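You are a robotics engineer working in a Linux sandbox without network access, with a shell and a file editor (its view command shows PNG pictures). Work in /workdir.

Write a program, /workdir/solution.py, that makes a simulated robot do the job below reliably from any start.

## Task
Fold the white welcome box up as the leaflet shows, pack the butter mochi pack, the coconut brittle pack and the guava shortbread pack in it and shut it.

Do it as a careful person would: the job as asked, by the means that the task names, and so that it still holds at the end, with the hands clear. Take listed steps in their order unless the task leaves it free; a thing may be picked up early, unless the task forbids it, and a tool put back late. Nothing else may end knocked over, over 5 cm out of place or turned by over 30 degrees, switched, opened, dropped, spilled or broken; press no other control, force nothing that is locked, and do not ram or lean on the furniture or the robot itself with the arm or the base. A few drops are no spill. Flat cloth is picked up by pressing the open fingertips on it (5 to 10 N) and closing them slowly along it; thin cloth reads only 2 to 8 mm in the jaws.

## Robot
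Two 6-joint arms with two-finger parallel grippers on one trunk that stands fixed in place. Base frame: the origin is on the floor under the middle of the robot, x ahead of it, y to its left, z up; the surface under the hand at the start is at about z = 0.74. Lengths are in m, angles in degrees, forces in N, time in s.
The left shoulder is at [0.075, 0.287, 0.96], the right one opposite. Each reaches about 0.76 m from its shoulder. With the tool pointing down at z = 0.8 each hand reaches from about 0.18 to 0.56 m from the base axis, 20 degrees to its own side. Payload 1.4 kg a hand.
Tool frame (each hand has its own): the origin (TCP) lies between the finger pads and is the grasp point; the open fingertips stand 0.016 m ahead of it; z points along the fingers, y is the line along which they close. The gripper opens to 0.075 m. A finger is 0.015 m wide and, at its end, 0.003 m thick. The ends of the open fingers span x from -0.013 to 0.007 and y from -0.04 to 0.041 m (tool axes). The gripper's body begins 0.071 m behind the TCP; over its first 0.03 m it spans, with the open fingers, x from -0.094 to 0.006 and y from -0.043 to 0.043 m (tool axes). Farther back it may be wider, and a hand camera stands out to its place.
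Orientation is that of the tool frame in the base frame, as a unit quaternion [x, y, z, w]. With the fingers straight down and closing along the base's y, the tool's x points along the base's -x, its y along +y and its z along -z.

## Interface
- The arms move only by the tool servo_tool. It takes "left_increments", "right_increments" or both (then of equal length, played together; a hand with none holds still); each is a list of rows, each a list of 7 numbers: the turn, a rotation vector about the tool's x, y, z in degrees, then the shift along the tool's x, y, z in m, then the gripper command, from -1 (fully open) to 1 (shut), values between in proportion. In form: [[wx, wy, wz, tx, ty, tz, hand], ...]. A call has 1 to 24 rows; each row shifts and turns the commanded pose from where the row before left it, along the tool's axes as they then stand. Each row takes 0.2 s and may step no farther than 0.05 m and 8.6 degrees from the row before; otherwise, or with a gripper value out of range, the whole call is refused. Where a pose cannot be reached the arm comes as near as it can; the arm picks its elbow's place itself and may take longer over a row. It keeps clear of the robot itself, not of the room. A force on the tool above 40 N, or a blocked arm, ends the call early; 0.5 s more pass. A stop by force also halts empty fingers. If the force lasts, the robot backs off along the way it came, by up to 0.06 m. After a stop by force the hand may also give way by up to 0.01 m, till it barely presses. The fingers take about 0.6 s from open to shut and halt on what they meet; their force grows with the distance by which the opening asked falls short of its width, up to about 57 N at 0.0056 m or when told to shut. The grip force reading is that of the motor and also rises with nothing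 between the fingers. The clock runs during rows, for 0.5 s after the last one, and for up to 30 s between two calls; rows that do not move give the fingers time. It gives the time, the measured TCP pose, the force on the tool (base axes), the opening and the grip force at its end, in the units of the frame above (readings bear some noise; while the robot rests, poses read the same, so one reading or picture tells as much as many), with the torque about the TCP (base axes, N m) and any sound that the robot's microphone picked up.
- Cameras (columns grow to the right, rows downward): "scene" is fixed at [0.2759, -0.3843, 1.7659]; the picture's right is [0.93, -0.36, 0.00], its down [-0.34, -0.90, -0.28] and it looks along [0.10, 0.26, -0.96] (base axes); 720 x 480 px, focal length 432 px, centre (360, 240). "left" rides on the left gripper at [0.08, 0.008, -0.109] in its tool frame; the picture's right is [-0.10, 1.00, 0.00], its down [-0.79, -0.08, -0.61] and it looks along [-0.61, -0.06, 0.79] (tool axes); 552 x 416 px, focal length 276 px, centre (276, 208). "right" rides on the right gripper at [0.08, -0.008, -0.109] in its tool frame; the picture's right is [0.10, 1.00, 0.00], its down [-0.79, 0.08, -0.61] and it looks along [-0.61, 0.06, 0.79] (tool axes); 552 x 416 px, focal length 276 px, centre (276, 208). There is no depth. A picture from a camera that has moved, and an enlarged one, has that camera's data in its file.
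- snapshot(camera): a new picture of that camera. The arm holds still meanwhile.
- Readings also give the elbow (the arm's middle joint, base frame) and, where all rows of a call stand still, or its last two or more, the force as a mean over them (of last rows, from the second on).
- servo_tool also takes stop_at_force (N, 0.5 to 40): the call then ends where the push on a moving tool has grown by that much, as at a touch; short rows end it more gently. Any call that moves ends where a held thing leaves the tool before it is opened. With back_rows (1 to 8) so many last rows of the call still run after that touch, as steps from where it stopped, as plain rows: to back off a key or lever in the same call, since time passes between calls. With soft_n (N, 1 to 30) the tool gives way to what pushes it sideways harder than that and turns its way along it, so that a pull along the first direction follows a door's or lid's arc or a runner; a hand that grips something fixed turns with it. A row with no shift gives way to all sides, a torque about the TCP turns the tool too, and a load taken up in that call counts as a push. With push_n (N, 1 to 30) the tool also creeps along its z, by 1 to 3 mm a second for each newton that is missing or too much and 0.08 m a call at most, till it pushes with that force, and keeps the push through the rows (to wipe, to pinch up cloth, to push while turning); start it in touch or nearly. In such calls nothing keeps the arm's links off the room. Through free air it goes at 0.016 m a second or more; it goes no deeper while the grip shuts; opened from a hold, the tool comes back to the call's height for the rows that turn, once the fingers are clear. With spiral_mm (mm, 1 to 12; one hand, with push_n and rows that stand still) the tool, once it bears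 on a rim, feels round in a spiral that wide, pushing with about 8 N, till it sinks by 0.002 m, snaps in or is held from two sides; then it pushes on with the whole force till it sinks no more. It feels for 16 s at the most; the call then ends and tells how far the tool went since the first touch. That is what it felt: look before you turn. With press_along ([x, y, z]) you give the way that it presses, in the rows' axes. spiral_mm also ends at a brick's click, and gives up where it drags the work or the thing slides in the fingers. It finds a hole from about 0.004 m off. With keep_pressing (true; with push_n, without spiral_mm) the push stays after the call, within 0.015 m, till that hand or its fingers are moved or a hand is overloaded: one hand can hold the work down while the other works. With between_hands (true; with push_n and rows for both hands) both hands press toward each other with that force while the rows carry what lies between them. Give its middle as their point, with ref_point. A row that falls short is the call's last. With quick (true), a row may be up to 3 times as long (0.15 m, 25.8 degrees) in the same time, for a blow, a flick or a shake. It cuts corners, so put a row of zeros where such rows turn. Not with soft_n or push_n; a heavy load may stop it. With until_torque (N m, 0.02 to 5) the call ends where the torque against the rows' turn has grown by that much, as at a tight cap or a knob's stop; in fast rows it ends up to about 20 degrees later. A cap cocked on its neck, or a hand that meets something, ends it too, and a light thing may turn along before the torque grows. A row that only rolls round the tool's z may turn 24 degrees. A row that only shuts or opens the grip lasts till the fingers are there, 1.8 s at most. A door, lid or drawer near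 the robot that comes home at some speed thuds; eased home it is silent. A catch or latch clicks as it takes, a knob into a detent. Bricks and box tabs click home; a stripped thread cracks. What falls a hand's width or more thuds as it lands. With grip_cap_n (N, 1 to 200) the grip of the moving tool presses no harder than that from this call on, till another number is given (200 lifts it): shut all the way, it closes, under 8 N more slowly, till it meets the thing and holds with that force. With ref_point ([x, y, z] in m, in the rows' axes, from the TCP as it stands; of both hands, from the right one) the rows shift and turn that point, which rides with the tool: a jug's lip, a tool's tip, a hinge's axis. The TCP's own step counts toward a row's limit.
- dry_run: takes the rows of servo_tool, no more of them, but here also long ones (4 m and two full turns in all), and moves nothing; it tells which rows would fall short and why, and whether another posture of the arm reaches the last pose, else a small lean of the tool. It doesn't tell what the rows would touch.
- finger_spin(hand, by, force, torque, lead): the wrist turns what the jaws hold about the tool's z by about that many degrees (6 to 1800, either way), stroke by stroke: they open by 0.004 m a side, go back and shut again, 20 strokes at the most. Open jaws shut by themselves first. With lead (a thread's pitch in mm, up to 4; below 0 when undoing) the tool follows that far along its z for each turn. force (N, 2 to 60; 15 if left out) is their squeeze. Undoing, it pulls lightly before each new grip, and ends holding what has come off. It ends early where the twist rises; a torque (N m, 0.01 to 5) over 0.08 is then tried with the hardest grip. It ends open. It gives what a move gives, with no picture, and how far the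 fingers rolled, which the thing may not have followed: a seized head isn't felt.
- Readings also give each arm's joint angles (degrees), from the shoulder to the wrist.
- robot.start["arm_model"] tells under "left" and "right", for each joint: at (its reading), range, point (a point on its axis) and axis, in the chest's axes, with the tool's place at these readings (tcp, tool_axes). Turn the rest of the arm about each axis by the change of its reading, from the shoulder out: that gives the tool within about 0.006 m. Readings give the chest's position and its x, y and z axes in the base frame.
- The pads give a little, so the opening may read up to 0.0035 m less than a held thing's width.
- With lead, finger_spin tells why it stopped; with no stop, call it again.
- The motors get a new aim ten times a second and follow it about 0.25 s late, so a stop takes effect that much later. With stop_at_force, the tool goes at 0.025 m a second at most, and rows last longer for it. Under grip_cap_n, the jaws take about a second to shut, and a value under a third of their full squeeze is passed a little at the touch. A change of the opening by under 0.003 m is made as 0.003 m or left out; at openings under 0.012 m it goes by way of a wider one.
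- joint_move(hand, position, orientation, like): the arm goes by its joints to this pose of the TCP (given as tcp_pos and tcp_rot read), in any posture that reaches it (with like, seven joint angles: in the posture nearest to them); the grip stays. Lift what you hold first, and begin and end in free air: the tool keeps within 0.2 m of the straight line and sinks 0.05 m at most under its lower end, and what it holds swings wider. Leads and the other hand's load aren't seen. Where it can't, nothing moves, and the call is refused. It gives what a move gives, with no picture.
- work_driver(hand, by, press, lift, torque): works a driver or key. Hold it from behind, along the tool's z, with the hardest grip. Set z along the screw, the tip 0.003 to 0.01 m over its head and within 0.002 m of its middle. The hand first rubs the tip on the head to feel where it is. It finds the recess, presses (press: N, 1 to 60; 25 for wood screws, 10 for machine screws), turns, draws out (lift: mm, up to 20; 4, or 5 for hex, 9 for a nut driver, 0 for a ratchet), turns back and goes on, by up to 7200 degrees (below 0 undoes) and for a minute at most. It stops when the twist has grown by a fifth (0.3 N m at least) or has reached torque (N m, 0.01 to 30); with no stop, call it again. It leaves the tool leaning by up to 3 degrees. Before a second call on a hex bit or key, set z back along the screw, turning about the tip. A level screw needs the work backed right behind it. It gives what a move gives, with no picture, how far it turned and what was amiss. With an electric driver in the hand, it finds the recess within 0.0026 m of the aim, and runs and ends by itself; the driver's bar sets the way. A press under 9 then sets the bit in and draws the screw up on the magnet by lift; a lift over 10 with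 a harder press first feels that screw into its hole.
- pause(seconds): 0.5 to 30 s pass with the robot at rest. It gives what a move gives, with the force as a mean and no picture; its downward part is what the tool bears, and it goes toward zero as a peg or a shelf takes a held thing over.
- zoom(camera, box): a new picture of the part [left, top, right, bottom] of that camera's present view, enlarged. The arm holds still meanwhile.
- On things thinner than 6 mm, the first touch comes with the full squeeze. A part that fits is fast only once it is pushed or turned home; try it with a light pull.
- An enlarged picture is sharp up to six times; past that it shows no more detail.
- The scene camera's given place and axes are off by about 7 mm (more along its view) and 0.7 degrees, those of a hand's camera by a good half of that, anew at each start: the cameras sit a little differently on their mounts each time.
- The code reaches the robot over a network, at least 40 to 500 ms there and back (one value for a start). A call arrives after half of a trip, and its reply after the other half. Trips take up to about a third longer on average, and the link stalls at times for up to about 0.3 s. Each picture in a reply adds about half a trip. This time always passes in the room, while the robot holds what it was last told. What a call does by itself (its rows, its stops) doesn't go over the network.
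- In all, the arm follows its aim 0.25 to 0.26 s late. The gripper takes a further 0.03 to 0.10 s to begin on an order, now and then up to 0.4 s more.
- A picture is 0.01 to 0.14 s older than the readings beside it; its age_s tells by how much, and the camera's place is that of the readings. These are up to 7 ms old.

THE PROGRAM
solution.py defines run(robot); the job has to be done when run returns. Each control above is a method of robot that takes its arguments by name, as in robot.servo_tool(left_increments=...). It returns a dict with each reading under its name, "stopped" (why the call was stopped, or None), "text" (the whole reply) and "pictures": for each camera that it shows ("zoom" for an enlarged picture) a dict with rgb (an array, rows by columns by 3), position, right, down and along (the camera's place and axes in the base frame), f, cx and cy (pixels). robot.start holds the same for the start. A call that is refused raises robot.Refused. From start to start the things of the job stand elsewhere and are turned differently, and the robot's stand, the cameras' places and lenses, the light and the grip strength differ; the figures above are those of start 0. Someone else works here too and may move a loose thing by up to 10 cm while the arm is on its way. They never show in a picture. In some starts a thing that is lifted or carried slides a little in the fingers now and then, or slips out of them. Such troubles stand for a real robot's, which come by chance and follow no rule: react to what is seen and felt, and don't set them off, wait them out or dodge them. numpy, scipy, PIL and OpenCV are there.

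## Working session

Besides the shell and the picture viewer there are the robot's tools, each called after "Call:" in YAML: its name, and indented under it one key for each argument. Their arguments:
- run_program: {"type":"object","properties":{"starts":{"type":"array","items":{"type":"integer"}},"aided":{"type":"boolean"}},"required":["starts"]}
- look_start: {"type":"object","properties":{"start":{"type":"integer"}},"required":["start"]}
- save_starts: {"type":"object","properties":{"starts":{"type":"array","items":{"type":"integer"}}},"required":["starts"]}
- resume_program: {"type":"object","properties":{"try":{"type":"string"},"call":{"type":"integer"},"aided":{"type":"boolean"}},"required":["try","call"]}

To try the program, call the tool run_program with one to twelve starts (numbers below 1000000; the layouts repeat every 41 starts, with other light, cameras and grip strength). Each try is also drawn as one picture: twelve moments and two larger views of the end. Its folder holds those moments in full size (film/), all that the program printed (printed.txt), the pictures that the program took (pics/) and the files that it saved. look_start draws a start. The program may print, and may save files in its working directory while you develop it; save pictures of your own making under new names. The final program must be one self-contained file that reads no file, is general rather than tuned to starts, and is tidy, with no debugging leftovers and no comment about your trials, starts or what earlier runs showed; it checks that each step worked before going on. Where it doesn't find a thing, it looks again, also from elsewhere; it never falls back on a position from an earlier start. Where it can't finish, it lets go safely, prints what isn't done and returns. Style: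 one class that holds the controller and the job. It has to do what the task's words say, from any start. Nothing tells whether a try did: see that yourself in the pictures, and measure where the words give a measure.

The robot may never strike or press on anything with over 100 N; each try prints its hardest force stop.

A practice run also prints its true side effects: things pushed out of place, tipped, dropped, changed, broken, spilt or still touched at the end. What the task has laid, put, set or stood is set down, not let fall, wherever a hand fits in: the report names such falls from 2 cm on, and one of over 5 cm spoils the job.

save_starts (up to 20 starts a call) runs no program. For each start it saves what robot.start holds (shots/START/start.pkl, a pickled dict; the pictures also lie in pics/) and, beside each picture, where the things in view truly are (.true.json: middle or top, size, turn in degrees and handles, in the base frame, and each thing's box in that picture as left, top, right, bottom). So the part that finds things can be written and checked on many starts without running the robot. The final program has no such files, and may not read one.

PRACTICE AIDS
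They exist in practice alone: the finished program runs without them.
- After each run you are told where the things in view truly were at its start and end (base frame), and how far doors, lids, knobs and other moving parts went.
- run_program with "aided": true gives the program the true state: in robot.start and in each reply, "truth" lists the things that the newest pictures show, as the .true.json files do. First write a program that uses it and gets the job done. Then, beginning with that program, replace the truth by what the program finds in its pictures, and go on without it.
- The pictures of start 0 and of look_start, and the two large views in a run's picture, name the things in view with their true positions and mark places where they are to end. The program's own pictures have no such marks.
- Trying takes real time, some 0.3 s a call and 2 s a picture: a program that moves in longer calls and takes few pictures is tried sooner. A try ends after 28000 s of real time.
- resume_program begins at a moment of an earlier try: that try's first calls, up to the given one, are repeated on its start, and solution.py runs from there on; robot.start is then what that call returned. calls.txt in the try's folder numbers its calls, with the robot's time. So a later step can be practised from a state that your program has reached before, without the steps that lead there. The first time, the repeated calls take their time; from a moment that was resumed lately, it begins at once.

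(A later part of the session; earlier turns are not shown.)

```bash
cd /workdir/dev; cat arms.py
```

```text
from eyes import *

# What may be amiss in an arm, as mean and spread: the joints' zeros (degrees), their sag (degrees per N m),
# and the shift (mm) and turn (degrees) of its camera on the mount.
FLAW_MEAN = np.r_[np.zeros(6), 0, 0.05, 0.12, 0.2, 0.6, 0, np.zeros(6)]
FLAW_SPREAD = np.r_[[1.5] * 6, 0.01, 0.03, 0.06, 0.2, 0.3, 0.01, [3] * 3, [0.35] * 3]
LEVEL = (0, 0)
FLAT = np.r_[10, 10, 4, [0.01] * len(CREASES)]


class Arms:
    def __init__(self, robot):
        self.robot = robot
        self.reading = robot.start
        chest = np.array(robot.start["chest position"])
        self.arms, self.flaws, self.mounts = {}, {}, {}
        for hand in HANDS:
            model = robot.start["arm_model"][hand]
            axes = np.array(model["axis"])[JOINTS]
            self.arms[hand] = dict(
                at=np.radians(np.array(model["at"])[JOINTS]),
                range=np.radians(np.array(model["range"])[JOINTS]),
                point=np.array(model["point"])[JOINTS] + chest,
                axis=axes / np.linalg.norm(axes, axis=1)[:, None],
                tcp=np.array(model["tcp"]) + chest,
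                rot=Rotation.from_matrix(np.array(model["tool_axes"]).T).as_matrix())
            self.flaws[hand] = FLAW_MEAN.copy()
            view, (p, rot) = make_view(robot.start["pictures"][hand], True), self.read(hand)
            self.mounts[hand] = rot.T @ (view["eye"] - p / MM), rot.T @ view["rot"]
        self.sent = {hand: self.read(hand) for hand in HANDS}
        self.command = {hand: self.pose(hand) for hand in HANDS}
        self.opening = {hand: 75.0 for hand in HANDS}
        self.shape = np.r_[450.0, -150.0, 180.0, np.zeros(len(CREASES))]
        self.heard = ""
        self.depth = 0.605
        self.places = {}
        self.row = 0.0
        self.holder = None

    # ---------------------------------------------------------------- the arms

    def read(self, hand):
        return (np.array(self.reading[hand + "_tcp_pos"]),
                Rotation.from_quat(self.reading[hand + "_tcp_rot"]).as_matrix())

    def pose(self, hand):
        """Where the tool truly is."""
        (p, rot), (shift, twist) = self.read(hand), self.error(hand, self.joints(hand))
        return p + shift, twist @ rot

    def joints(self, hand):
        return np.radians(np.array(self.reading[hand + "_joint angles"])[JOINTS])

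    def width(self, hand):
        return self.reading[hand + "_grip_width"] / MM

    def force(self, hand):
        return np.array(self.reading[hand + "_force"])

    def shoulder(self, hand):
        return self.arms[hand]["point"][0] * [1, 1, 0]

    def forward(self, hand, q):
        """Place and orientation of the tool, and a point on each joint's axis with that axis."""
        arm = self.arms[hand]
        rot, shift, points, axes = np.eye(3), np.zeros(3), [], []
        for point, axis, angle in zip(arm["point"], arm["axis"], q - arm["at"]):
            points.append(rot @ point + shift)
            axes.append(rot @ axis)
            rot = rot @ cv2.Rodrigues(axis * angle)[0]
            shift = points[-1] - rot @ point
        return rot @ arm["tcp"] + shift, rot @ arm["rot"], np.array(points), np.array(axes)

    def error(self, hand, q, flaws=None):
        """The shift and the turn from where the tool is read to where it is, at these joint angles."""
        flaws = self.flaws[hand] if flaws is None else flaws
        p, rot, points, axes = self.forward(hand, q)
        masses = [(1, 1.0, (points[1] + points[2]) / 2), (2, 1.3, 0.7 * points[2] + 0.3 * points[3]),
                  (3, 0.4, points[3]), (4, 0.4, points[4]), (5, 0.8, p - 0.1 * rot[:, 2])]
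        torque = sum(9.8 * mass * np.sum(np.cross(UP, at - points) * axes, 1) * (np.arange(6) <= joint)
                     for joint, mass, at in masses)
        true, true_rot, _, _ = self.forward(hand, q + np.radians(flaws[:6] + flaws[6:12] * torque))
        return true - p, true_rot @ rot.T

    def inverse(self, hand, p, rot, q=None):
        """Joint angles for a pose, and how far inside their ranges they are (below 0: out of reach)."""
        arm = self.arms[hand]
        low, high = arm["range"].T
        offset = np.radians(self.flaws[hand][:6])
        if q is None:
            out = p - 0.2 * rot[:, 2] - self.shoulder(hand)
            q = np.r_[np.arctan2(out[1], out[0]), np.radians([30, 100, 60, 90, 0])]
            q[0] *= np.sign(arm["axis"][0, 2])
            _, now_rot, _, axes = self.forward(hand, q)
            twist = now_rot.T @ rot
            q[5] = np.arctan2(twist[1, 0] - twist[0, 1], twist[0, 0] + twist[1, 1]) * (axes[5] @ now_rot[:, 2])
        for _ in range(30):
            now, now_rot, points, axes = self.forward(hand, q + offset)
            error = np.r_[p - now, 0.2 * np.radians(spin_of(rot @ now_rot.T))]
            if np.linalg.norm(error) < 1e-4:
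                return q, min(np.degrees(np.minimum(q - low, high - q).min()), (self.depth - points[4, 0]) / MM / 2)
            jacobian = np.vstack([np.cross(axes, now - points).T, 0.2 * axes.T])
            step = jacobian.T @ np.linalg.solve(jacobian @ jacobian.T + 1e-4 * np.eye(6), error)
            q = np.clip(q + step * min(1, 0.4 / np.abs(step).max()), low, high)
        return q, -np.linalg.norm(error) / MM

    def room(self, hand, poses):
        """The least margin of the joints along these poses, in degrees."""
        q, least = None, 180
        for pose in poses:
            q, margin = self.inverse(hand, pose[0], pose[1], q)
            least = min(least, margin)
        return least

    def within_reach(self, hand, p, rot, seed=None):
        """The place nearest to p, toward the shoulder, that the tool can take, with its joint angles."""
        back = unit((self.shoulder(hand) - p) * [1, 1, 0])
        for nearer in np.arange(0, 0.12, 0.012):
            q, margin = self.inverse(hand, p + back * nearer, rot, seed)
            if margin > 3:
                return p + back * nearer, q
        return p, self.inverse(hand, p, rot, seed)[0]

    def eased(self, hand, tip, rot, margin=8, most=64):
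        """This orientation, pointed away from the shoulder as far as the arm needs to bring the fingertips there."""
        axis, best = np.cross(tip - self.shoulder(hand), UP), (-np.inf, rot)
        for more in range(0, most, 4):
            tilted = turn(axis, more) @ rot
            spare = self.inverse(hand, tip - tilted[:, 2] * TIP, tilted)[1]
            if spare > best[0]:
                best = spare + 1, tilted
            if spare > margin:
                break
        return best[1]

    def bearing(self, hand, p, rot, force, at=None):
        """The command that makes the soft arm push with this force while the tool is at (p, rot)."""
        q, _ = self.inverse(hand, p, rot, self.joints(hand))
        now, now_rot, points, axes = self.forward(hand, q)
        at = p + rot[:, 2] * TIP if at is None else at
        torque = np.cross(axes, at + now - p - points) @ force
        bent, bent_rot, _, _ = self.forward(hand, q + torque * (1 / STIFFNESS + np.radians(self.flaws[hand][6:12])))
        return p + bent - now, bent_rot @ now_rot.T @ rot

    def rows(self, hand, way, step, sweep, count):
        """The rows that take the tool through these true poses, each with the opening to have on the way there."""
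        p0, rot0 = self.sent[hand]
        q, rows = self.joints(hand), []
        for p, rot, *opening in way:
            self.command[hand] = p, rot
            if opening:
                self.opening[hand] = float(np.clip(opening[0], 0, 75))
            q, _ = self.inverse(hand, p, rot, q)
            shift, twist = self.error(hand, q)
            p, rot = p - shift, twist.T @ rot
            angles = spin_of(rot0.T @ rot)
            n = int(max(count, np.ceil(np.linalg.norm(p - p0) / step), np.ceil(np.linalg.norm(angles) / sweep)))
            for i in range(n):
                here = rot0 @ spin(angles * i / n)
                rows.append([float(v) for v in (*angles / n, *here.T @ (p - p0) / n, 1 - self.opening[hand] / 37.5)])
            p0, rot0 = p, rot
        self.sent[hand] = p0, rot0
        return rows

    def move(self, hand, way, step=0.03, sweep=7.0, count=1, **options):
        """Runs a hand through a list of (place, orientation[, opening]); False if it fell short."""
        rows = self.rows(hand, way, step, sweep, count)
        for first in range(0, len(rows), 24):
            self.reading = self.robot.servo_tool(**{hand + "_increments": rows[first:first + 24]}, **options)
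            self.heard += "".join(line for line in self.reading["text"].splitlines() if "heard" in line)
            if self.reading["stopped"] or hand + " hand out of reach" in self.reading["text"]:
                self.regain(hand)
                return False
        return True

    def regain(self, stopped):
        """A call that ends early leaves the hands commanded to where they are: one that held the box presses again."""
        for hand in HANDS:
            if hand == stopped or self.force(hand)[2] < 14:
                self.sent[hand], self.command[hand] = self.read(hand), self.pose(hand)
                if hand == self.holder != stopped:
                    self.bear_down(hand)

    def bear_down(self, hand):
        """Holds the box down with a hand that touches it."""
        self.holder = None
        p, rot = self.pose(hand)[0], self.command[hand][1]
        self.move(hand, [self.bearing(hand, p + UP * 2 * MM, rot, -23 * UP)], count=3)
        self.holder = hand

    def shift(self, hand, by, **options):
        p, rot = self.command[hand]
        return self.move(hand, [(p + by, rot)], **options)

    def jaws(self, hand, opening, **options):
        return self.move(hand, [(*self.command[hand], opening)], **options)

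    def wait(self, seconds):
        self.reading = self.robot.pause(seconds=seconds)

    def follow(self, hand, way, name=None, tries=1, limit=14, sink=3, **options):
        """Goes through the poses one by one and makes up for the soft arm's lag as it goes."""
        lag = self.command[hand][0] - self.pose(hand)[0]
        for p, rot, *opening in way:
            for _ in range(tries):
                lag = np.clip(lag / MM, [-limit, -limit, -sink], [limit, limit, 12]) * MM
                self.move(hand, [(p + lag, rot, *opening)], **{"step": 0.012, **options})
                miss = p - self.pose(hand)[0]
                lag += 0.9 * miss
                if np.linalg.norm(miss) < 1.5 * MM:
                    break
            self.trace(name, miss, hand)

    def raised(self, hand, p, rot, height):
        """The pose over this one with the fingertips at that height or more, and its joint angles."""
        tip = p + rot[:, 2] * TIP
        tip[2] = max(tip[2], height)
        rot = self.eased(hand, tip, rot, 7, 32)
        p, q = self.within_reach(hand, tip - rot[:, 2] * TIP, rot)
        return p, rot, q

    def travel(self, hand, p, rot, opening, height=0.845):
        """Goes up to a free height, across with the wrist turning the way it can, and down to the pose."""
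        for _ in range(3):
            p0, rot0 = self.pose(hand)
            self.sent[hand] = self.sent[hand] if np.linalg.norm(self.command[hand][0] - p0) < 0.03 else self.read(hand)
            start, start_rot, q0 = self.raised(hand, p0, rot0, height)
            end, end_rot, q1 = self.raised(hand, p, rot, height)
            n = int(max(1, np.ceil(np.degrees(np.abs(q1 - q0).max()) / 12)))
            way = [(start, start_rot)]
            for s in np.arange(1, n) / n:
                between = self.raised(hand, start + s * (end - start), self.forward(hand, q0 + s * (q1 - q0))[1], 0)
                way.append((*between[:2], opening))
            way.append((end, end_rot, opening))
            shares = np.minimum(np.array([26, 14, 6, 0]) * MM / (np.linalg.norm(end - p) + 1e-6), 1)
            way += [(p + s * (end - p), rot @ spin(s * spin_of(rot.T @ end_rot))) for s in shares]
            if self.move(hand, way, step=0.035, sweep=8, grip_cap_n=200):
                return True
        return False

    def touch(self, hand, depth=16, step=1.2):
        """Lowers the hand till it bears on something; gives the TCP's height at the first touch."""
        for _ in range(int(depth / step)):
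            self.shift(hand, -UP * step * MM)
            if self.force(hand)[2] > 8:
                return self.pose(hand)[0][2] + 0.2 * MM * (self.force(hand)[2] - 3)
        raise RuntimeError("the %s hand found nothing under it" % hand)

    def lift(self, hand, by=60):
        """Takes the load off a pressing hand where it stands, then raises it."""
        p, rot = self.pose(hand)
        self.holder = None if hand == self.holder else self.holder
        top, _ = self.within_reach(hand, p + UP * by * MM, rot, self.joints(hand))
        self.move(hand, [(p + UP * 2 * MM, rot), (p + UP * 8 * MM, rot), (top, rot)], count=2)

    def park(self, hand, height=0.845):
        side = 1 if hand == "left" else -1
        self.travel(hand, np.array([0.25, side * 0.42, 0.97]), frame(-UP, np.array([-1.0, -side * 0.5, 0])), 75, height)

    # ---------------------------------------------------------------- the box's frame

    def axes(self):
        return turn(UP, self.shape[2])

    def at(self, x, y, z=0.0):
        """A point of the box's frame (mm) in the base frame."""
        return UP * TABLE + (np.r_[self.shape[:2], 0] + self.axes() @ [x, y, z]) * MM

    def along(self, x, y, z=0.0):
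        return self.axes() @ unit([x, y, z])

    def angle(self, name):
        return self.shape[2 + PANELS.index(name)]

    def bent(self, angles):
        """The present shape with these creases at other angles."""
        shape = self.shape.copy()
        for name, angle in angles.items():
            shape[2 + PANELS.index(name)] = angle
        return shape

    def panel(self, name, angle=None):
        """A panel's crease point and its unit vectors: to the free edge, along the crease, out of its inner face."""
        _, point, outward, _ = CREASES[name]
        rot, shift = (part[PANELS.index(name)] for part in layout(self.bent({} if angle is None else {name: angle})))
        out = rot @ [*outward, 0]
        return (rot @ [*point, CARD / 2] + shift) * MM, out, np.cross(out, rot[:, 2]), rot[:, 2]

    # ---------------------------------------------------------------- seeing

    def camera(self, hand, tool, q, flaws):
        """Place (mm) and axes of a hand's camera, and the true TCP, from the tool's pose as it is read."""
        shift, twist = self.error(hand, q, flaws)
        p, rot = (tool[0] + shift) / MM, twist @ tool[1]
        eye, axes = self.mounts[hand]
        return dict(eye=p + rot @ (eye + flaws[12:15]), rot=rot @ spin(flaws[15:]) @ axes, pivot=p)

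    def view(self, hand):
        view = make_view(self.robot.snapshot(camera=hand)["pictures"][hand], True)
        eye, axes = self.mounts[hand]
        rot = view["rot"] @ axes.T
        view.update(hand=hand, tool=((view["eye"] - rot @ eye) * MM, rot), q=self.joints(hand),
                    spread=[0.3, 0.3, 1.2, 0.3, 0.3, 0.2])
        return {**view, **self.camera(hand, view["tool"], view["q"], self.flaws[hand])}

    def overview(self, middle, size):
        """The scene camera's enlarged view of the table around this point, this far to each side."""
        whole = make_view(self.robot.start["pictures"]["scene"], False)
        corners = pixels(whole, np.array([middle / MM + [x * size[0], y * size[1], 0] for x in (-1, 1) for y in (-1, 1)]))
        frame_size = np.array(whole["blind"].shape[::-1])
        half = frame_size * min(0.5, np.max(np.ptp(corners, axis=0) / frame_size) / 2)
        centre = np.clip((corners.max(0) + corners.min(0)) / 2, half, frame_size - half)
        reply = self.robot.zoom(camera="scene", box=[int(v) for v in (*centre - half, *centre + half)])
        view = make_view(reply["pictures"]["zoom"], False)
        return {**view, "pivot": view["eye"], "spread": [0.1, 0.1, 8, 0.01, 0.01, 0.01]}

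    def locate(self, view, tries, spread, panels=None, enough=0.62):
        """The shape that fits a view best, the view put right, and the share of the box's rims that it bears out.

        Each try is a tilt of the camera and a search (reach, swing, gap); they end once the share is enough."""
        best = -np.inf, self.shape.copy(), view, 0
        for tilt, *area in tries:
            tilted = displaced(view, np.r_[0, 0, 0, tilt, 0])
            for shape in search(tilted, self.shape, *area, panels) if area else [self.shape]:
                shape, seen, _ = refine(tilted, shape, spread, panels=panels)
                good, total = agreement(seen, shape, panels)
                if good - 0.4 * total > best[0]:
                    best = good - 0.4 * total, shape, seen, good / (total + 8)
            if best[3] > enough:
                break
        return best[1:]

    def find_blank(self):
        for hand in HANDS:
            self.park(hand)
        view = self.overview(np.array([0.45, -0.2, TABLE]), (280, 480))
        self.shape, _, share = self.locate(view, [(LEVEL, (160, 240), 54, 8)], FLAT)
        self.depth = max(self.depth, self.shape[0] * MM + 0.12)
        self.note("blank", self.shape[:3], share)
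        if share < 0.6:
            raise RuntimeError("the flat box is not to be seen")

    def fit(self, view, loose):
        """The box's shape in a view and the share of its rims borne out; loose creases may be at any angle."""
        unknown = [list(CREASES).index(name) for name in loose]
        spread = np.r_[(2, 2, 0.7) if self.holder else (10, 10, 4), np.where(self.shape[3:] > 5, 2.5, 1)]
        tries = [(LEVEL,), (LEVEL, 30, 10, 5), (LEVEL, 128, 36, 8)][:1 if self.holder else 3]
        shape, seen, share = self.locate(view, tries, spread, ~CARRIED[:, unknown].any(1))
        while unknown:
            k, merits = unknown.pop(0), []
            angles = np.arange(max(self.shape[3 + k] - 30, -60 if PANELS[k + 1].endswith("ear") else -4), 112, 2)
            for angle in angles:
                shape[3 + k] = angle
                good, total = agreement(seen, shape, CARRIED[:, k] & ~CARRIED[:, unknown].any(1))
                merits.append((good - 0.4 * total) * min(1, 0.2 + breadth(seen, shape, PANELS[k + 1]) / 14))
            shape[3 + k] = angles[np.argmax(merits)]
        return shape, share

    def glance(self, hand, *loose, least=0.58):
        """Takes the box's shape from the hand's picture, if that shows it plainly."""
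        shape, share = self.fit(self.view(hand), loose)
        if share > least:
            self.shape = shape
        return share > least

    def look(self, hand, *loose):
        """Finds the box in the hand's picture, if need be from higher up and from other sides."""
        if self.glance(hand, *loose):
            return
        side = 1 if hand == "right" else -1
        for x, roll, least in ((0, 0, 0.55), (60, 50, 0.5), (0, -40, 0.45)):
            rot = frame(-UP, turn(UP, side * roll) @ [-1, 0, 0])
            self.hover(hand, self.at(x, side * 100, 210), rot, self.opening[hand], 0.93)
            if self.glance(hand, *loose, least=least):
                return
        raise RuntimeError("the box is not to be made out")

    def measure(self, hand, y, *names, upright=True):
        """Looks down on the box from over this y of its own, and finds the angles of these creases.

        Panels that stand along its sides are looked at from across the box, so as not to see them edge-on."""
        x = CREASES[names[0]][1][0]
        if x and upright:
            self.hover(hand, self.at(5 - 40 * np.sign(x), y, 215), frame(-UP, self.along(0, 1 if hand == "right" else -1)), 75)
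        else:
            self.hover(hand, self.at(np.clip(x, -20, 65), y, 215), frame(-UP, self.along(1, 0)), 75)
        self.look(hand, *names)

    def hover(self, hand, p, rot, opening, height=0.845):
        self.travel(hand, *self.raised(hand, p, rot, height)[:2], opening, height)

    def approach(self, hand, target, opening, height=0.845):
        """Goes over the pose that target() gives, looks at the box from there, and goes down to where it then is."""
        for _ in range(0 if self.holder else 4):
            p, rot = target()[:2]
            self.hover(hand, p, rot, opening, height)
            self.look(hand)
            if np.linalg.norm(target()[0] - p) < 20 * MM:
                break
        p, rot = target()[:2]
        heights = [up * MM for up in (55, 45, 30, 15, 0) if not up or self.room(hand, [(p + UP * up * MM, rot)]) > 4]
        self.travel(hand, p + UP * heights[0], rot, opening, height)
        self.follow(hand, [(p + UP * up, rot) for up in heights[1:]], "descent")

    def calibrate(self):
        """Looks at the flat blank with both hands from several postures, and finds what is amiss in the arms."""
        sights, tips = [], {}
        stations = {"right": [(40, 0, 110, 0, 0, 90), (0, -40, 60, 0, 0, 45), (60, -40, 170, -35, -20, 45),
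                              (120, 200, 110, -35, 0, 45), (120, 40, 60, 0, 25, -45), (0, -40, 60, 20, 0, -45),
                              (60, -60, 110, -30, -15, -90), (120, 160, 60, -15, 25, -90)],
                    "left": [(60, -60, 110, 10, 10, 0), (120, -20, 110, -15, -15, 0), (170, -60, 60, 45, 25, 45),
                             (0, -40, 60, 45, -20, 45), (-40, -80, 60, -15, 25, 45), (170, -200, 170, -20, 25, 0),
                             (0, -200, 110, 45, 0, -90), (120, -40, 150, -15, 25, -90)]}
        for hand, spots in stations.items():
            lights = []
            for x, y, z, lean, pitch, roll in spots:
                upright = frame(-UP, turn(UP, roll) @ [-1, 0, 0])
                rot = self.eased(hand, self.at(x, y, z), spin([-lean, -pitch, 0]) @ upright)
                if self.inverse(hand, self.at(x, y, z), rot)[1] < 3:
                    continue
                self.travel(hand, self.at(x, y, z) - rot[:, 2] * TIP, rot, 75)
                view = self.view(hand)
                lights.append(view["light"])
                view["spread"] = [0.3, 0.3, 8, 2.5, 2.5, 0.3]
                tilts = [LEVEL] + [(3 * cos(a), 3 * sin(a)) for a in range(0, 360, 60)]
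                shape, seen, _ = self.locate(view, [(tilt, 54, 9, 6) for tilt in tilts], FLAT, enough=0.8)
                shape, seen, information = refine({**seen, "spread": [8, 8, 8, 3, 3, 3]}, shape, FLAT * 1e-4)
                good, total = agreement(seen, shape)
                self.note(hand, "%.2f %.2f %d" % (0, good / max(total, 1), total), shape[:3] - self.shape[:3])
                if good > 0.8 * total > 50:
                    scatter = np.linalg.inv(information[-6:, -6:]) + np.diag([0.5] * 3 + [0.1] * 3) ** 2
                    sights.append((seen, shape, np.linalg.inv(np.linalg.cholesky(scatter))))
                    tips[hand] = {**view, "light": np.percentile(lights, 70, axis=0)}
                    self.adjust(sights, tips if len(lights) > 2 else {})
            self.park(hand)
            if sum(seen["hand"] == hand for seen, _, _ in sights) < 3:
                raise RuntimeError("the %s hand's camera cannot make out the box" % hand)

    def adjust(self, sights, tips):
        """Fits the arms' flaws and the blank's pose to where the cameras saw themselves and the fingertips."""
        corners = np.array([[5.5, -39.5, TIP / MM], [5.5, 39.5, TIP / MM]])

        def tip_pixels(hand, flaws):
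            eye, axes = self.mounts[hand]
            return pixels({**tips[hand], "eye": eye + flaws[12:15], "rot": spin(flaws[15:]) @ axes}, corners)

        seen_tips = {hand: [fingertip(tips[hand]["light"], near) for near in tip_pixels(hand, FLAW_MEAN)] for hand in tips}

        def misfits(x):
            flaws = dict(zip(HANDS, x[3:].reshape(2, -1)))
            parts = [(x[:3] - self.shape[:3]) / [30, 30, 3]] + [(f - FLAW_MEAN) / FLAW_SPREAD for f in flaws.values()]
            parts += [np.ravel(tip_pixels(hand, flaws[hand]) - seen_tips[hand]) for hand in tips]
            for seen, shape, whiten in sights:
                camera = self.camera(seen["hand"], seen["tool"], seen["q"], flaws[seen["hand"]])
                rot = turn(UP, shape[2] - x[2])
                eye = rot @ (camera["eye"] - [*x[:2], 0]) + [*shape[:2], 0]
                twist = rot @ camera["rot"] @ seen["rot"].T
                parts.append(whiten @ np.r_[eye + twist @ (seen["pivot"] - seen["eye"]) - seen["pivot"], spin_of(twist)])
            return np.concatenate(parts)

        fit = least_squares(misfits, np.r_[self.shape[:3], np.ravel([self.flaws[hand] for hand in HANDS])],
                            loss="soft_l1", f_scale=2, max_nfev=12)
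        self.shape[:3] = fit.x[:3]
        self.flaws = dict(zip(HANDS, fit.x[3:].reshape(2, -1)))
        self.command = {hand: self.pose(hand) for hand in HANDS}
        self.fitted = fit

    def note(self, *words):
        pass

    def trace(self, name, miss, hand="right"):
        pass
```

```bash
cd /workdir/dev; sed -n 270,412p box.py
```

```text
    def wall_grip(self, y, out=0.0):
        """The right tool's pose for gripping the side wall that faces the robot."""
        p = self.at(88.5 + out, y, 18) + UP * TIP
        return p, max((frame(-UP, self.along(0, side)) for side in (1, -1)), key=lambda rot: self.room("right", [(p, rot)]))

    def fold_sides(self):
        self.survey(PACKS)
        rows = [row for row in self.shape[1] - np.arange(0, 41, 10) if row == self.shape[1] or row > -250]
        self.row = max(rows, key=lambda row: min(self.gap(np.array([400, row, 180])), 6)) * MM
        self.note("row", self.row)
        self.crease("right side", min(0.45, self.shape[0] * MM), 135, 4, 62)
        self.crease("left side", 0.40, 135, 4, 62)

    def square_sides(self):
        """Bends both sides far over, while the left hand holds the base, so that they stand square."""
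        self.station(np.interp(self.row, (-0.26, -0.19), (0.385, 0.415)))
        for name, x in (("right side", 0), ("left side", 42)):
            self.withdraw("right")
            if self.holder:
                self.lift("left")
            self.hold("left", x, -40)
            for over in (157, 162, 166):
                self.bend_over(name, over)
                if self.angle(name) > 89:
                    break
            else:
                raise RuntimeError("the %s would not stand square" % name)

    def fold_ears(self):
        for end, pusher in (("back", "right"), ("front", "left")):
            if end == "front":
                self.withdraw("left")
                self.hold("right", 0, 40)
            for name in ("right %s ear" % end, "left %s ear" % end):
                for _ in range(4):
                    self.fold_ear(name, pusher)
                    if self.angle(name) > 76:
                        break
                else:
                    raise RuntimeError("the %s would not fold in" % name)
        self.withdraw("right")
        self.shape = self.bent({side: min(self.angle(side), 87) for side in ("right side", "left side")})

    def reach_under(self):
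        """Tips the tray back by its near wall and slips the left fingers under the inner wall's free end."""
        rows = [(-116, 30, 53, 0), (-92, 29, 53, 0), (-70, 29, 53, 0), (-69, 46, 46, 0), (-58, 60, 38, 0), (-38, 72, 33, 0),
                (-20, 76, 30, 0), (-60, 62, 38, 0), (-110, 55, 40, 0)]
        self.hover("left", *self.front_way(rows)[0])
        self.look("left")
        way = self.front_way(rows)
        self.approach("right", lambda: self.wall_grip(0, 2), 45)
        p, rot = self.wall_grip(0)
        self.move("right", [(p, rot, 0)], count=6, grip_cap_n=30)
        hinge, tilt = self.at(0, 91.5), turn(self.along(1, 0), -13)
        self.move("right", [(hinge + tilt @ (p - hinge) + UP * 3 * MM, tilt @ rot)], count=5)
        self.state()
        self.travel("left", *way[0])
        self.follow("left", way[1:3], "wall top")
        self.move("right", [(p, rot)], count=5)
        self.follow("left", way[3:7], "wall top")
        self.wait(4)
        self.move("left", way[7:])
        self.jaws("right", 40, count=2, grip_cap_n=200)
        self.lift("right")
        self.measure("left", -170, "front wall")

    def roll_front(self):
        """Stands the front wall up and rolls the inner wall over the ears, then clamps the two and draws it down."""
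        hand, angle = "left", self.angle("front wall")
        self.withdraw(hand)
        self.hold("right", 0, 45)
        self.heard = ""
        rows = [(-104 * cos(angle) - 14, 100 * sin(angle) - 10, 42, 0), (-58, 60, 38, 0), (-41, 72, 31, 20),
                (-21, 79, 28, 50), (-1, 80, 28, 58), (17, 76, 28, 58), (30, 66, 28, 58), (30, 54, 26, 56),
                (24, 44, 23, 52), (21, 34, 17, 45), (18, 25, 10, 37), (16, 19, 4, 32), (15, 17, 2, 30)]
        self.hover(hand, *self.front_way(rows)[0])
        self.glance(hand)
        way = self.front_way(rows)
        self.approach(hand, lambda: way[0], 0)
        self.follow(hand, way[1:8], "wall top")
        self.follow(hand, way[8:], "wall top", limit=0)
        for opening in (6, 8.5):
            self.jaws(hand, opening, count=6)
        top = self.pose(hand)[0][2]
        self.trace("wall top", 0, hand)
        for _ in range(10):
            self.shift(hand, -UP * 2.5 * MM)
            self.trace("wall top", (top - self.pose(hand)[0][2]) / MM, hand)
            if "click" in self.heard or self.force(hand)[2] > 24 or self.pose(hand)[0][2] < top - 7 * MM:
                break
        self.move(hand, [(self.pose(hand)[0] - UP * 2 * MM, self.command[hand][1])])
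        self.jaws(hand, 30, count=3)
        self.lift(hand)
        self.shape = self.bent({"front wall": 90, "wall top": 85, "inner wall": 92, "right side": 90, "left side": 90,
                                "right front ear": 90, "left front ear": 90})

    def seat(self):
        """Presses the wall top down, so that the tabs go right home."""
        hand = "right"
        self.withdraw("left")
        self.lift(hand)
        rot = turn(self.along(1, 0), -7) @ frame(-UP, self.along(0, 1))
        self.approach(hand, lambda: (self.at(0, -84.5, 57) - rot[:, 2] * TIP, rot), 0)
        self.touch(hand)
        p = self.pose(hand)[0]
        for load in (14, 22):
            self.move(hand, [self.bearing(hand, p, rot, -load * UP)], count=2)
            self.trace("wall top", load)
        self.lift(hand)
        if "click" not in self.heard:
            raise RuntimeError("the front wall's tabs did not click home")
        self.shape = self.bent({"wall top": 93, "inner wall": 86})
        self.look(hand)

    # ---------------------------------------------------------------- packing

    def spot_packs(self, view):
        """Notes the places of the packs that a view shows plainly, and gives their names."""
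        found = {name: find_pack(view, name) for name in PACKS}
        seen = {name: place for name, (place, share) in found.items() if share > 0.75}
        self.places.update(seen)
        return set(seen)

    def survey(self, names):
        """Looks for these packs with the left hand from several sides, and last with the scene camera."""
        missing = set(names)
        for x, y, roll in ((0.47, 270, 0), (0.44, 330, 60), (0.44, 170, -60), (0.44, 60, 0)):
            spot = np.array([x, (self.shape[1] + y) * MM, 0.94])
            self.hover("left", spot, frame(-UP, turn(UP, roll) @ [-1, 0, 0]), 75)
            missing -= self.spot_packs(self.view("left"))
            if not missing:
                break
        self.park("left")
        if missing:
            missing -= self.spot_packs(self.overview(np.array([0.45, 0.0, TABLE]), (300, 380)))
        if missing:
            raise RuntimeError("the %s is not to be seen" % " and the ".join(missing))

    def gap(self, goal):
        """How near (mm) the flat blank comes to the packs on its way to this place and turn."""
        way = np.linspace(self.shape[:3], goal, 8)
        rims = np.vstack([RIM_PLACE @ turn(UP, yaw)[:2, :2].T + (x, y) for x, y, yaw in way])
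```

```bash
cd /workdir/dev; cat runner.py; sed -n 1,130p eyes.py
```

```text
from eyes import CREASES, PANELS, HANDS, wrap
import pickle, glob, os, numpy as np
np.set_printoptions(precision=1,suppress=True,linewidth=200)
class Proxy:
    def __init__(s,r): s._r=r; s.n=0; s.start=r.start; s.Refused=r.Refused; s.truth={}; s.eat(r.start); s.last=''
    def eat(s,rep):
        for t in rep.get('truth',[]): s.truth[t['name'].replace('white welcome box','').strip() or 'box']=t
        if 't' in rep: s.t=rep['t']
    def __getattr__(s,k):
        f=getattr(s._r,k)
        def g(**kw):
            s.n+=1; rep=f(**kw); s.eat(rep)
            for pic in rep.get('pictures',{}).values(): s.picture=np.array(pic['rgb'],'u1')
            ex=[l for l in rep.get('text','').split('\n') if k in ('servo_tool','pause') and not l.startswith(tuple(h+x for h in ('left','right') for x in ('_',' joints allow'))+('t:','chest','stops so'))]
            for l in ex:
                l=l.replace('hand out of reach, approached as far as the arm can','').replace('(1 is at the shoulder)','').replace('; the commanded pose is now the measured one','').replace('(the readings are from after the stop)','')
                if 'hardest press' in l: continue
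                if l[-50:-30]!=s.last or 'stopped' in l or len(l)<60: print(' >>%d'%s.n,l[:100])
                s.last=l[-50:-30]
            return rep
        return g
def short(n): return ''.join(w[0] for w in n.split())
class Dev:
    verbose=True
    def note(s,*w):
        if isinstance(w[0],str) and w[0] in HANDS: print(w[1][5:9],end=' ')
        else: print('  ',*w,end='; ')
    def true(s,n): return s.robot.truth.get(n,{}).get('now',0.0)
    def trace(s,name,miss,hand='right'):
        if not s.verbose or name is None: return
        if name=='descent': print('%.0f'%(1000*np.linalg.norm(miss[:2])),end='/'); return
        names={'wall top':('front wall','wall top','inner wall','right side','left side','right front ear','left front ear'),'lid':('back wall','lid','lid flap','right lid wing','left lid wing')}.get(name,(name,)+((CREASES[name][0],) if 'ear' in name else ()))
        a=','.join('%.0f'%s.true(n) for n in names)
        if miss is None: print('| rest',a,s.drift())
        elif isinstance(miss,np.ndarray): print('%s d%.0f F%.0f%s;'%(a,1000*np.linalg.norm(miss),s.force(hand)[2],s.drift()),end=' ')
        else: print('%d:%s/w%.0f/F%.0f%s'%(miss,a,s.width(hand),s.force(hand)[2],s.drift()),end=' ')
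    def truepose(s):
        T=s.robot.truth; return np.r_[np.array(T['box']['centre'][:2])*1000,T['box']['yaw']%360]
    def drift(s):
        b=s.robot.truth['box']; now=np.r_[np.array(b['centre'][:2])*1000,b['yaw']%360]; d=now-getattr(s,'seen',now)
        if np.abs(d).max()<2 and hasattr(s,'seen'): return ''
        s.seen=now; return '<%d,%d,%d>'%tuple(d.round())
    def state(s,tag=''):
        T=s.robot.truth; b=T['box']; s.drift()
        print(tag,'[%d] t%.0f'%(s.robot.n,s.robot.t),b['centre'][:2],b['yaw'],'tilt %d'%b['tilt'] if b['tilt'] else '',' '.join('%s=%.0f'%(short(n),t['now']) for n,t in sorted(T.items()) if abs(t.get('now',0))>1.5))
    cheat=False
    def trueshape(s):
        sh=s.shape.copy(); sh[:3]=s.truepose()
        for k,n in enumerate(CREASES):
            if n in s.robot.truth: sh[3+k]=s.true(n)
        return sh
    def fit(s,view,loose,*a,**k):
        prior=s.shape.copy(); out=super().fit(view,loose,*a,**k); views=[view]; shape,share=out[:2]
        if 'box' not in s.robot.truth: true=None; print('  look %.2f'%share,shape.round(),end=';')
        else:
            s.robot.snapshot(camera='scene')
            true=s.trueshape(); d=shape-true; d[2]=wrap(d[2]); print(s.drift(),end='')
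            print('  L%s %.2f (%.0f,%.0f,%.1f)'%(view.get('hand','s')[0],share,*d[:3]),*['%s=%.0f%+.0f'%(short(n),true[3+k],d[3+k]) for k,n in enumerate(CREASES) if abs(d[3+k])>5 or n in loose],end=';')
            if s.cheat:
                if np.abs(d[:3]).max()>9: shape[:3]=true[:3]
                shape[3:]=np.where(np.abs(d[3:])>5,true[3:],shape[3:])
        small=[{k:v for k,v in view.items() if k not in('light','blue','blind','rgb')} for view in views]
        pickle.dump(dict(views=small,prior=prior,loose=loose,true=true,found=shape.copy()),open('look%04d.pkl'%s.robot.n,'wb'))
        return out
    def spot_packs(s,view):
        seen=super().spot_packs(view)
        for n in seen:
            t=s.robot.truth.get(n); p=s.places[n]
            print(' P%s(%d,%d,%d)'%(n[0],*p[:2],p[2]%180)+('e(%d,%d,%d)'%(*(p[:2]-np.array(t['centre'][:2])*1000),(p[2]-t.get('yaw',0))%180-90) if t else ''),end='')
        return seen
    def view(s,hand):
        v=super().view(hand); v['raw']=s.robot.picture; return v
    def save(s,step):
        d={k:v for k,v in s.__dict__.items() if k!='robot'}; d['_n']=s.robot.n; d['_step']=step; d['_truth']=s.robot.truth
        pickle.dump(d,open('/workdir/ckpt/t%.1f_%s.pkl'%(s.robot.t,key(s.reading)),'wb'))
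    def load(s):
        st=s.robot.start; ds=[pickle.load(open(f,'rb')) for f in sorted(glob.glob('/workdir/ckpt/t*.pkl'),key=os.path.getmtime)[::-1] if abs(float(f.split('/t')[-1].split('_')[0])-st['t'])<0.35]
        d=min(ds,key=lambda d:round(sum(np.abs(np.subtract(d['reading'][k],st[k])).sum() for k in ('right_tcp_pos','left_tcp_pos','chest position')),3))
        s.robot.n=d.pop('_n'); step=d.pop('_step'); s.robot.truth={**d.pop('_truth'),**s.robot.truth}; s.__dict__.update(d); return step
def key(r): return '%d'%np.random.default_rng().integers(1e6)
def drive(cls,robot,until=None,first=None):
    import sys,traceback
    out=sys.stdout; sys.stdout=open('log.txt','w',buffering=1); p=Proxy(robot); j=None; done=[]
    try:
        if robot.start['t']>0:
            j=cls.__new__(cls); j.robot=p; k=j.load(); names=[f.__name__ for f in j.steps()]
            k=names.index(first) if first else names.index(k)+1
        else: j=cls(p); k=0
        for f in j.steps()[k:]:
            f(); j.reading=p.pause(seconds=0.5); j.save(f.__name__); j.state('\n== '+f.__name__); done.append('%s@%d'%(f.__name__,p.n))
            if f.__name__==until: break
    except RuntimeError as e: print('FAIL',e); done.append('FAIL %s'%e)
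    except Exception: done.append(traceback.format_exc()[-500:]); print(done[-1])
    sys.stdout=out; print(*done)
    if 'box' in p.truth: j.state()
    return j
"""Fold the welcome box, pack the three packs in it and shut it."""
import itertools

import cv2
import numpy as np
from scipy.optimize import least_squares
from scipy.spatial.transform import Rotation

HANDS = ("left", "right")
UP = np.array([0.0, 0.0, 1.0])
MM = 0.001
TABLE = 0.74
CARD = 3.0                       # thickness of the card, mm
TIP = 0.016                      # the fingertips stand this far ahead of the TCP
JOINTS = [0, 1, 3, 4, 5, 6]      # the readings that belong to real joints
STIFFNESS = np.array([350.0, 400.0, 300.0, 20.0, 22.0, 20.0])   # N m per radian

# Creases of the blank in its own frame (mm; y from the front wall to the lid):
# parent panel, a point on the crease, direction to the free edge, depth of the panel.
CREASES = {
    "right side": ("base", (86.5, 0), (1, 0), 47.5),
    "left side": ("base", (-86.5, 0), (-1, 0), 47.5),
    "right front ear": ("right side", (110, -88.3), (0, -1), 60),
    "left front ear": ("left side", (-110, -88.3), (0, -1), 60),
    "right back ear": ("right side", (110, 88.3), (0, 1), 55),
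    "left back ear": ("left side", (-110, 88.3), (0, 1), 55),
    "front wall": ("base", (0, -91.5), (0, -1), 48.2),
    "wall top": ("front wall", (0, -139.7), (0, -1), 6.7),
    "inner wall": ("wall top", (0, -146.4), (0, -1), 46),
    "back wall": ("base", (0, 91.5), (0, 1), 48.1),
    "lid": ("back wall", (0, 139.6), (0, 1), 172.7),
    "right lid wing": ("lid", (82.2, 225), (1, 0), 39.4),
    "left lid wing": ("lid", (-82.2, 225), (-1, 0), 39.4),
    "lid flap": ("lid", (0, 312.3), (0, 1), 39.4),
}
PANELS = ["base", *CREASES]

# Corners of the panels and of the slots on the blank's right half; the left half mirrors them.
CORNERS = {
    "base": [(86.5, -91.5), (86.5, 91.5)],
    "side": [(86.5, -88.3), (134, -88.3), (134, 88.3), (86.5, 88.3)],
    "front ear": [(89.5, -88.3), (89.5, -148.2), (122, -148.2), (131.8, -128.5), (131.8, -88.3)],
    "back ear": [(89.5, 88.3), (131.8, 88.3), (131.8, 123.5), (122, 143.2), (89.5, 143.2)],
    "front wall": [(86.5, -139.7), (86.5, -91.5)],
    "wall top": [(83.7, -146.4), (83.7, -139.7)],
    "inner wall": [(30.5, -192.5), (30.5, -195.5), (64.5, -195.5), (64.5, -192.5), (80.7, -192.5), (83.7, -146.4)],
    "back wall": [(86.5, 91.5), (86.5, 139.6)],
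    "lid": [(82.2, 139.6), (82.2, 312.3)],
    "lid wing": [(82.2, 145.5), (90.5, 148), (99.5, 155.2), (109.5, 167.7), (121.6, 190), (121.6, 290), (82.2, 305)],
    "lid flap": [(77, 312.3), (65.7, 351.8)],
    "slot": [(28.8, -87.7), (28.8, -82.7), (65.8, -82.7), (65.8, -87.7)],
}

# The packs: size (mm), tint (logarithm of red and of blue over green) and the share of that tint which still counts.
PACKS = {
    "butter mochi pack": ((44, 115, 22), (0.15, -0.66), 0.5),
    "coconut brittle pack": ((40, 115, 18), (-0.45, 0.05), 0.3),
    "guava shortbread pack": ((42, 115, 20), (0.43, 0.15), 0.5),
}


# -------------------------------------------------------------------- geometry

def unit(v):
    return np.asarray(v, float) / np.linalg.norm(v)


def spin(vector):
    """The rotation for a rotation vector in degrees."""
    return cv2.Rodrigues(np.radians(np.asarray(vector, float)))[0]


def spin_of(rot):
    return np.degrees(Rotation.from_matrix(rot).as_rotvec())


def turn(axis, degrees):
    return spin(unit(axis) * degrees)


def frame(z, x):
    """The orientation with this z axis and its x axis as near to x as can be."""
    z = unit(z)
    x = unit(x - z * (z @ x))
    return np.stack([x, np.cross(z, x), z], 1)


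def sin(degrees):
    return np.sin(np.radians(degrees))


def cos(degrees):
    return np.cos(np.radians(degrees))


def wrap(degrees):
    return (degrees + 180) % 360 - 180


def outline(name):
    side, _, rest = name.partition(" ")
    if side in HANDS:
        corners = np.array(CORNERS[rest], float)
        return corners if side == "right" else corners[::-1] * [-1, 1]
    half = np.array(CORNERS[name], float)
    return np.vstack([half, half[::-1] * [-1, 1]])


def chain(name):
    """The creases between the base and this panel."""
    return [] if name == "base" else chain(CREASES[name][0]) + [name]


def layout(shape):
    """Rotation and shift (mm, base frame) of each panel for a shape: x, y, yaw and the angles of the creases."""
    poses = {"base": (turn(UP, shape[2]), np.r_[shape[:2], TABLE / MM])}
    for (name, (parent, point, outward, _)), angle in zip(CREASES.items(), shape[3:]):
        rot, shift = poses[parent]
        fold, hinge = turn((outward[1], -outward[0], 0), angle), np.array([*point, CARD / 2])
        poses[name] = rot @ fold, shift + rot @ (hinge - fold @ hinge)
    return np.array([pose[0] for pose in poses.values()]), np.array([pose[1] for pose in poses.values()])


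def rim_points(gap=5.0):
    """Points along the rims of the panels: their panel, place, way out of the card and crease (-1: a cut edge)."""
    rows = []
    for name, corners in [(name, outline(name)) for name in PANELS] + [("base", outline(h + " slot")) for h in HANDS]:
        hinges = [(k, *crease[1:3]) for k, (child, crease) in enumerate(CREASES.items()) if name in (child, crease[0])]
        for a, b in zip(corners, np.roll(corners, -1, 0)):
            count, out = int(np.linalg.norm(b - a) / gap), unit([b[1] - a[1], a[0] - b[0]])
```

```bash
cd /workdir; for s in 5 6 2; do echo "#### $s"; sed -n '/== reach_under/,$p' runs/090_start$s/log.txt | cut -c1-1300; done
```

```text
#### 5
== reach_under [619] t845 [0.39, -0.191] 177.0  fw=37 lbe=84 lfe=82 ls=83 rbe=85 rfe=88 rs=92
  Lr 0.76 (-3,0,-0.3);1/1/2/2/0:92/w0/F28   Ll 0.78 (-4,-1,0.7);1/0/0/1/48,2,2,92,83,88,82 d1 F1; 60,4,3,92,83,89,84 d2 F-1; 74,4,3,92,83,89,87 d2 F1; 90,4,3,92,83,90,90 d1 F1; 91,22,12,92,83,92,92 d3 F5; 91,56,12,92,84,101,97 d3 F4; 91,69,12,92,85,101,99 d6 F5; 89,86,10,92,88,90,94 d10 F4; 86,94,15,92,90,90,89 d12 F7; 88,97,30,92,90,90,90 d12 F4; 88,97,45,92,90,90,90 d10 F4; 88,97,51,92,90,90,90 d12 F1; 0:89,81,86,92,90,90,90/w17/F0 0:89,80,88,92,90,90,90/w16/F4 1:90,70,109,92,90,90,90/w10/F7 1:90,70,109,92,90,90,90/w10/F10 2:90,70,109,92,90,90,90/w10/F10<-2,1,0> 3:90,70,109,92,90,90,90/w10/F14 5:90,70,109,92,90,90,90/w10/F14 7:90,70,109,92,90,90,90/w10/F16 
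== roll_front [668] t901 [0.389, -0.19] 176.0  fw=90 iw=109 lbe=84 lfe=90 ls=90 rbe=85 rfe=90 rs=92 wt=70
<-2,0,0>  Lr 0.54 (-4,-8,0.7) fw=51+38 wt=53+32 iw=64+28;  Lr 0.73 (-4,-4,1.1) fw=51+42 wt=53+33 iw=64+27;1/1/2/1/14:54,41,82,92,90,91,92/w0/F28 22:55,39,84,92,90,96,98/w0/F32 FAIL the front wall's tabs did not click home
#### 6
== reach_under [535] t769 [0.405, -0.135] -179.0  fw=36 lbe=75 lfe=83 ls=81 rbe=82 rfe=86 rs=90
  Lr 0.80 (4,3,0.7) lfe=83+8;1/1/1/1/0:90/w0/F26   Ll 0.76 (3,4,0.6) lfe=83+7;2/1/0/0/47,2,2,90,81,87,83 d2 F1; 60,4,3,89,81,88,83 d1 F1; 72,4,3,89,81,88,86 d2 F1; 88,4,3,89,81,90,89 d1 F1; 91,17,12,89,81,94,92 d3 F4; 91,51,12,89,83,101,97 d3 F3; 91,67,12,89,85,102,99 d4 F6; 90,78,11,89,87,90,98 d9 F6; 88,97,14,90,90,90,90 d9 F7; 88,98,30,90,90,90,90 d11 F6; 88,98,43,90,90,90,90 d10 F7; 88,98,47,90,90,90,90 d10 F5; 0:89,90,72,90,90,90,90/w18/F6 0:89,90,72,90,90,90,90/w18/F8 0:89,89,74,90,90,90,90/w18/F11 1:89,88,75,90,90,90,90/w18/F12 1:89,86,79,90,90,90,90/w17/F16 2:89,82,83,90,90,90,90/w16/F19 2:89,80,87,90,90,90,90/w15/F22 3:89,79,89,90,90,90,90/w15/F24 
== roll_front [587] t827 [0.405, -0.134] -179.0  fw=50 iw=49 lbe=75 lfe=87 ls=90 rbe=82 rfe=88 rs=90 wt=55
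<-2,5,0>  Lr 0.64 (4,4,0.5) fw=50+39 wt=55+30 iw=49+44;2/1/1/1/14:48,64,58,90,90,88,88/w0/F10 22:49,60,62,90,90,88,88/w0/F20 FAIL the front wall's tabs did not click home
#### 2
== reach_under [525] t927 [0.405, -0.112] 179.0  fw=35 lbe=84 lfe=83 ls=83 rbe=84 rfe=84 rs=89
  Lr 0.86 (3,-2,-0.4);1/1/1/0/0:89/w0/F17   Ll 0.79 (4,-2,-0.4);0/0/0/1/46,2,2,88,83,85,83 d3 F-2; 58,4,3,88,83,86,83 d2 F-3; 72,4,4,88,83,88,86 d2 F0; 88,4,4,88,83,89,89 d3 F2; 91,18,12,88,83,92,92 d2 F5; 91,50,12,88,84,100,96 d1 F4; 91,67,12,88,85,100,98 d3 F6; 91,78,10,88,87,95,98 d9 F6; 89,98,15,90,90,91,91 d10 F6; 90,98,28,90,90,91,90 d13 F7; 90,98,42,90,90,90,90 d12 F6; 90,98,47,90,90,90,90 d12 F5; 0:89,93,68,90,90,90,90/w19/F4 0:89,92,70,90,90,90,90/w18/F7 0:89,91,71,90,90,90,90/w18/F12 1:89,90,73,90,90,90,90/w18/F12 1:89,87,77,90,90,90,90/w18/F16 2:89,85,80,90,90,90,90/w17/F18 2:89,83,83,90,90,90,90/w16/F20 3:89,82,85,90,90,90,90/w16/F24 3:89,81,86,90,90,90,90/w16/F25 
== roll_front [576] t1002 [0.405, -0.112] 179.0  fw=51 iw=49 lbe=84 lfe=88 ls=90 rbe=84 rfe=88 rs=90 wt=56
  Lr 0.63 (3,-2,-0.7) fw=51+38 wt=56+29 iw=49+43;0/0/1/1/14:48,59,63,90,90,89,89/w0/F17 22:49,56,67,90,90,93,93/w0/F24 FAIL the front wall's tabs did not click home
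```

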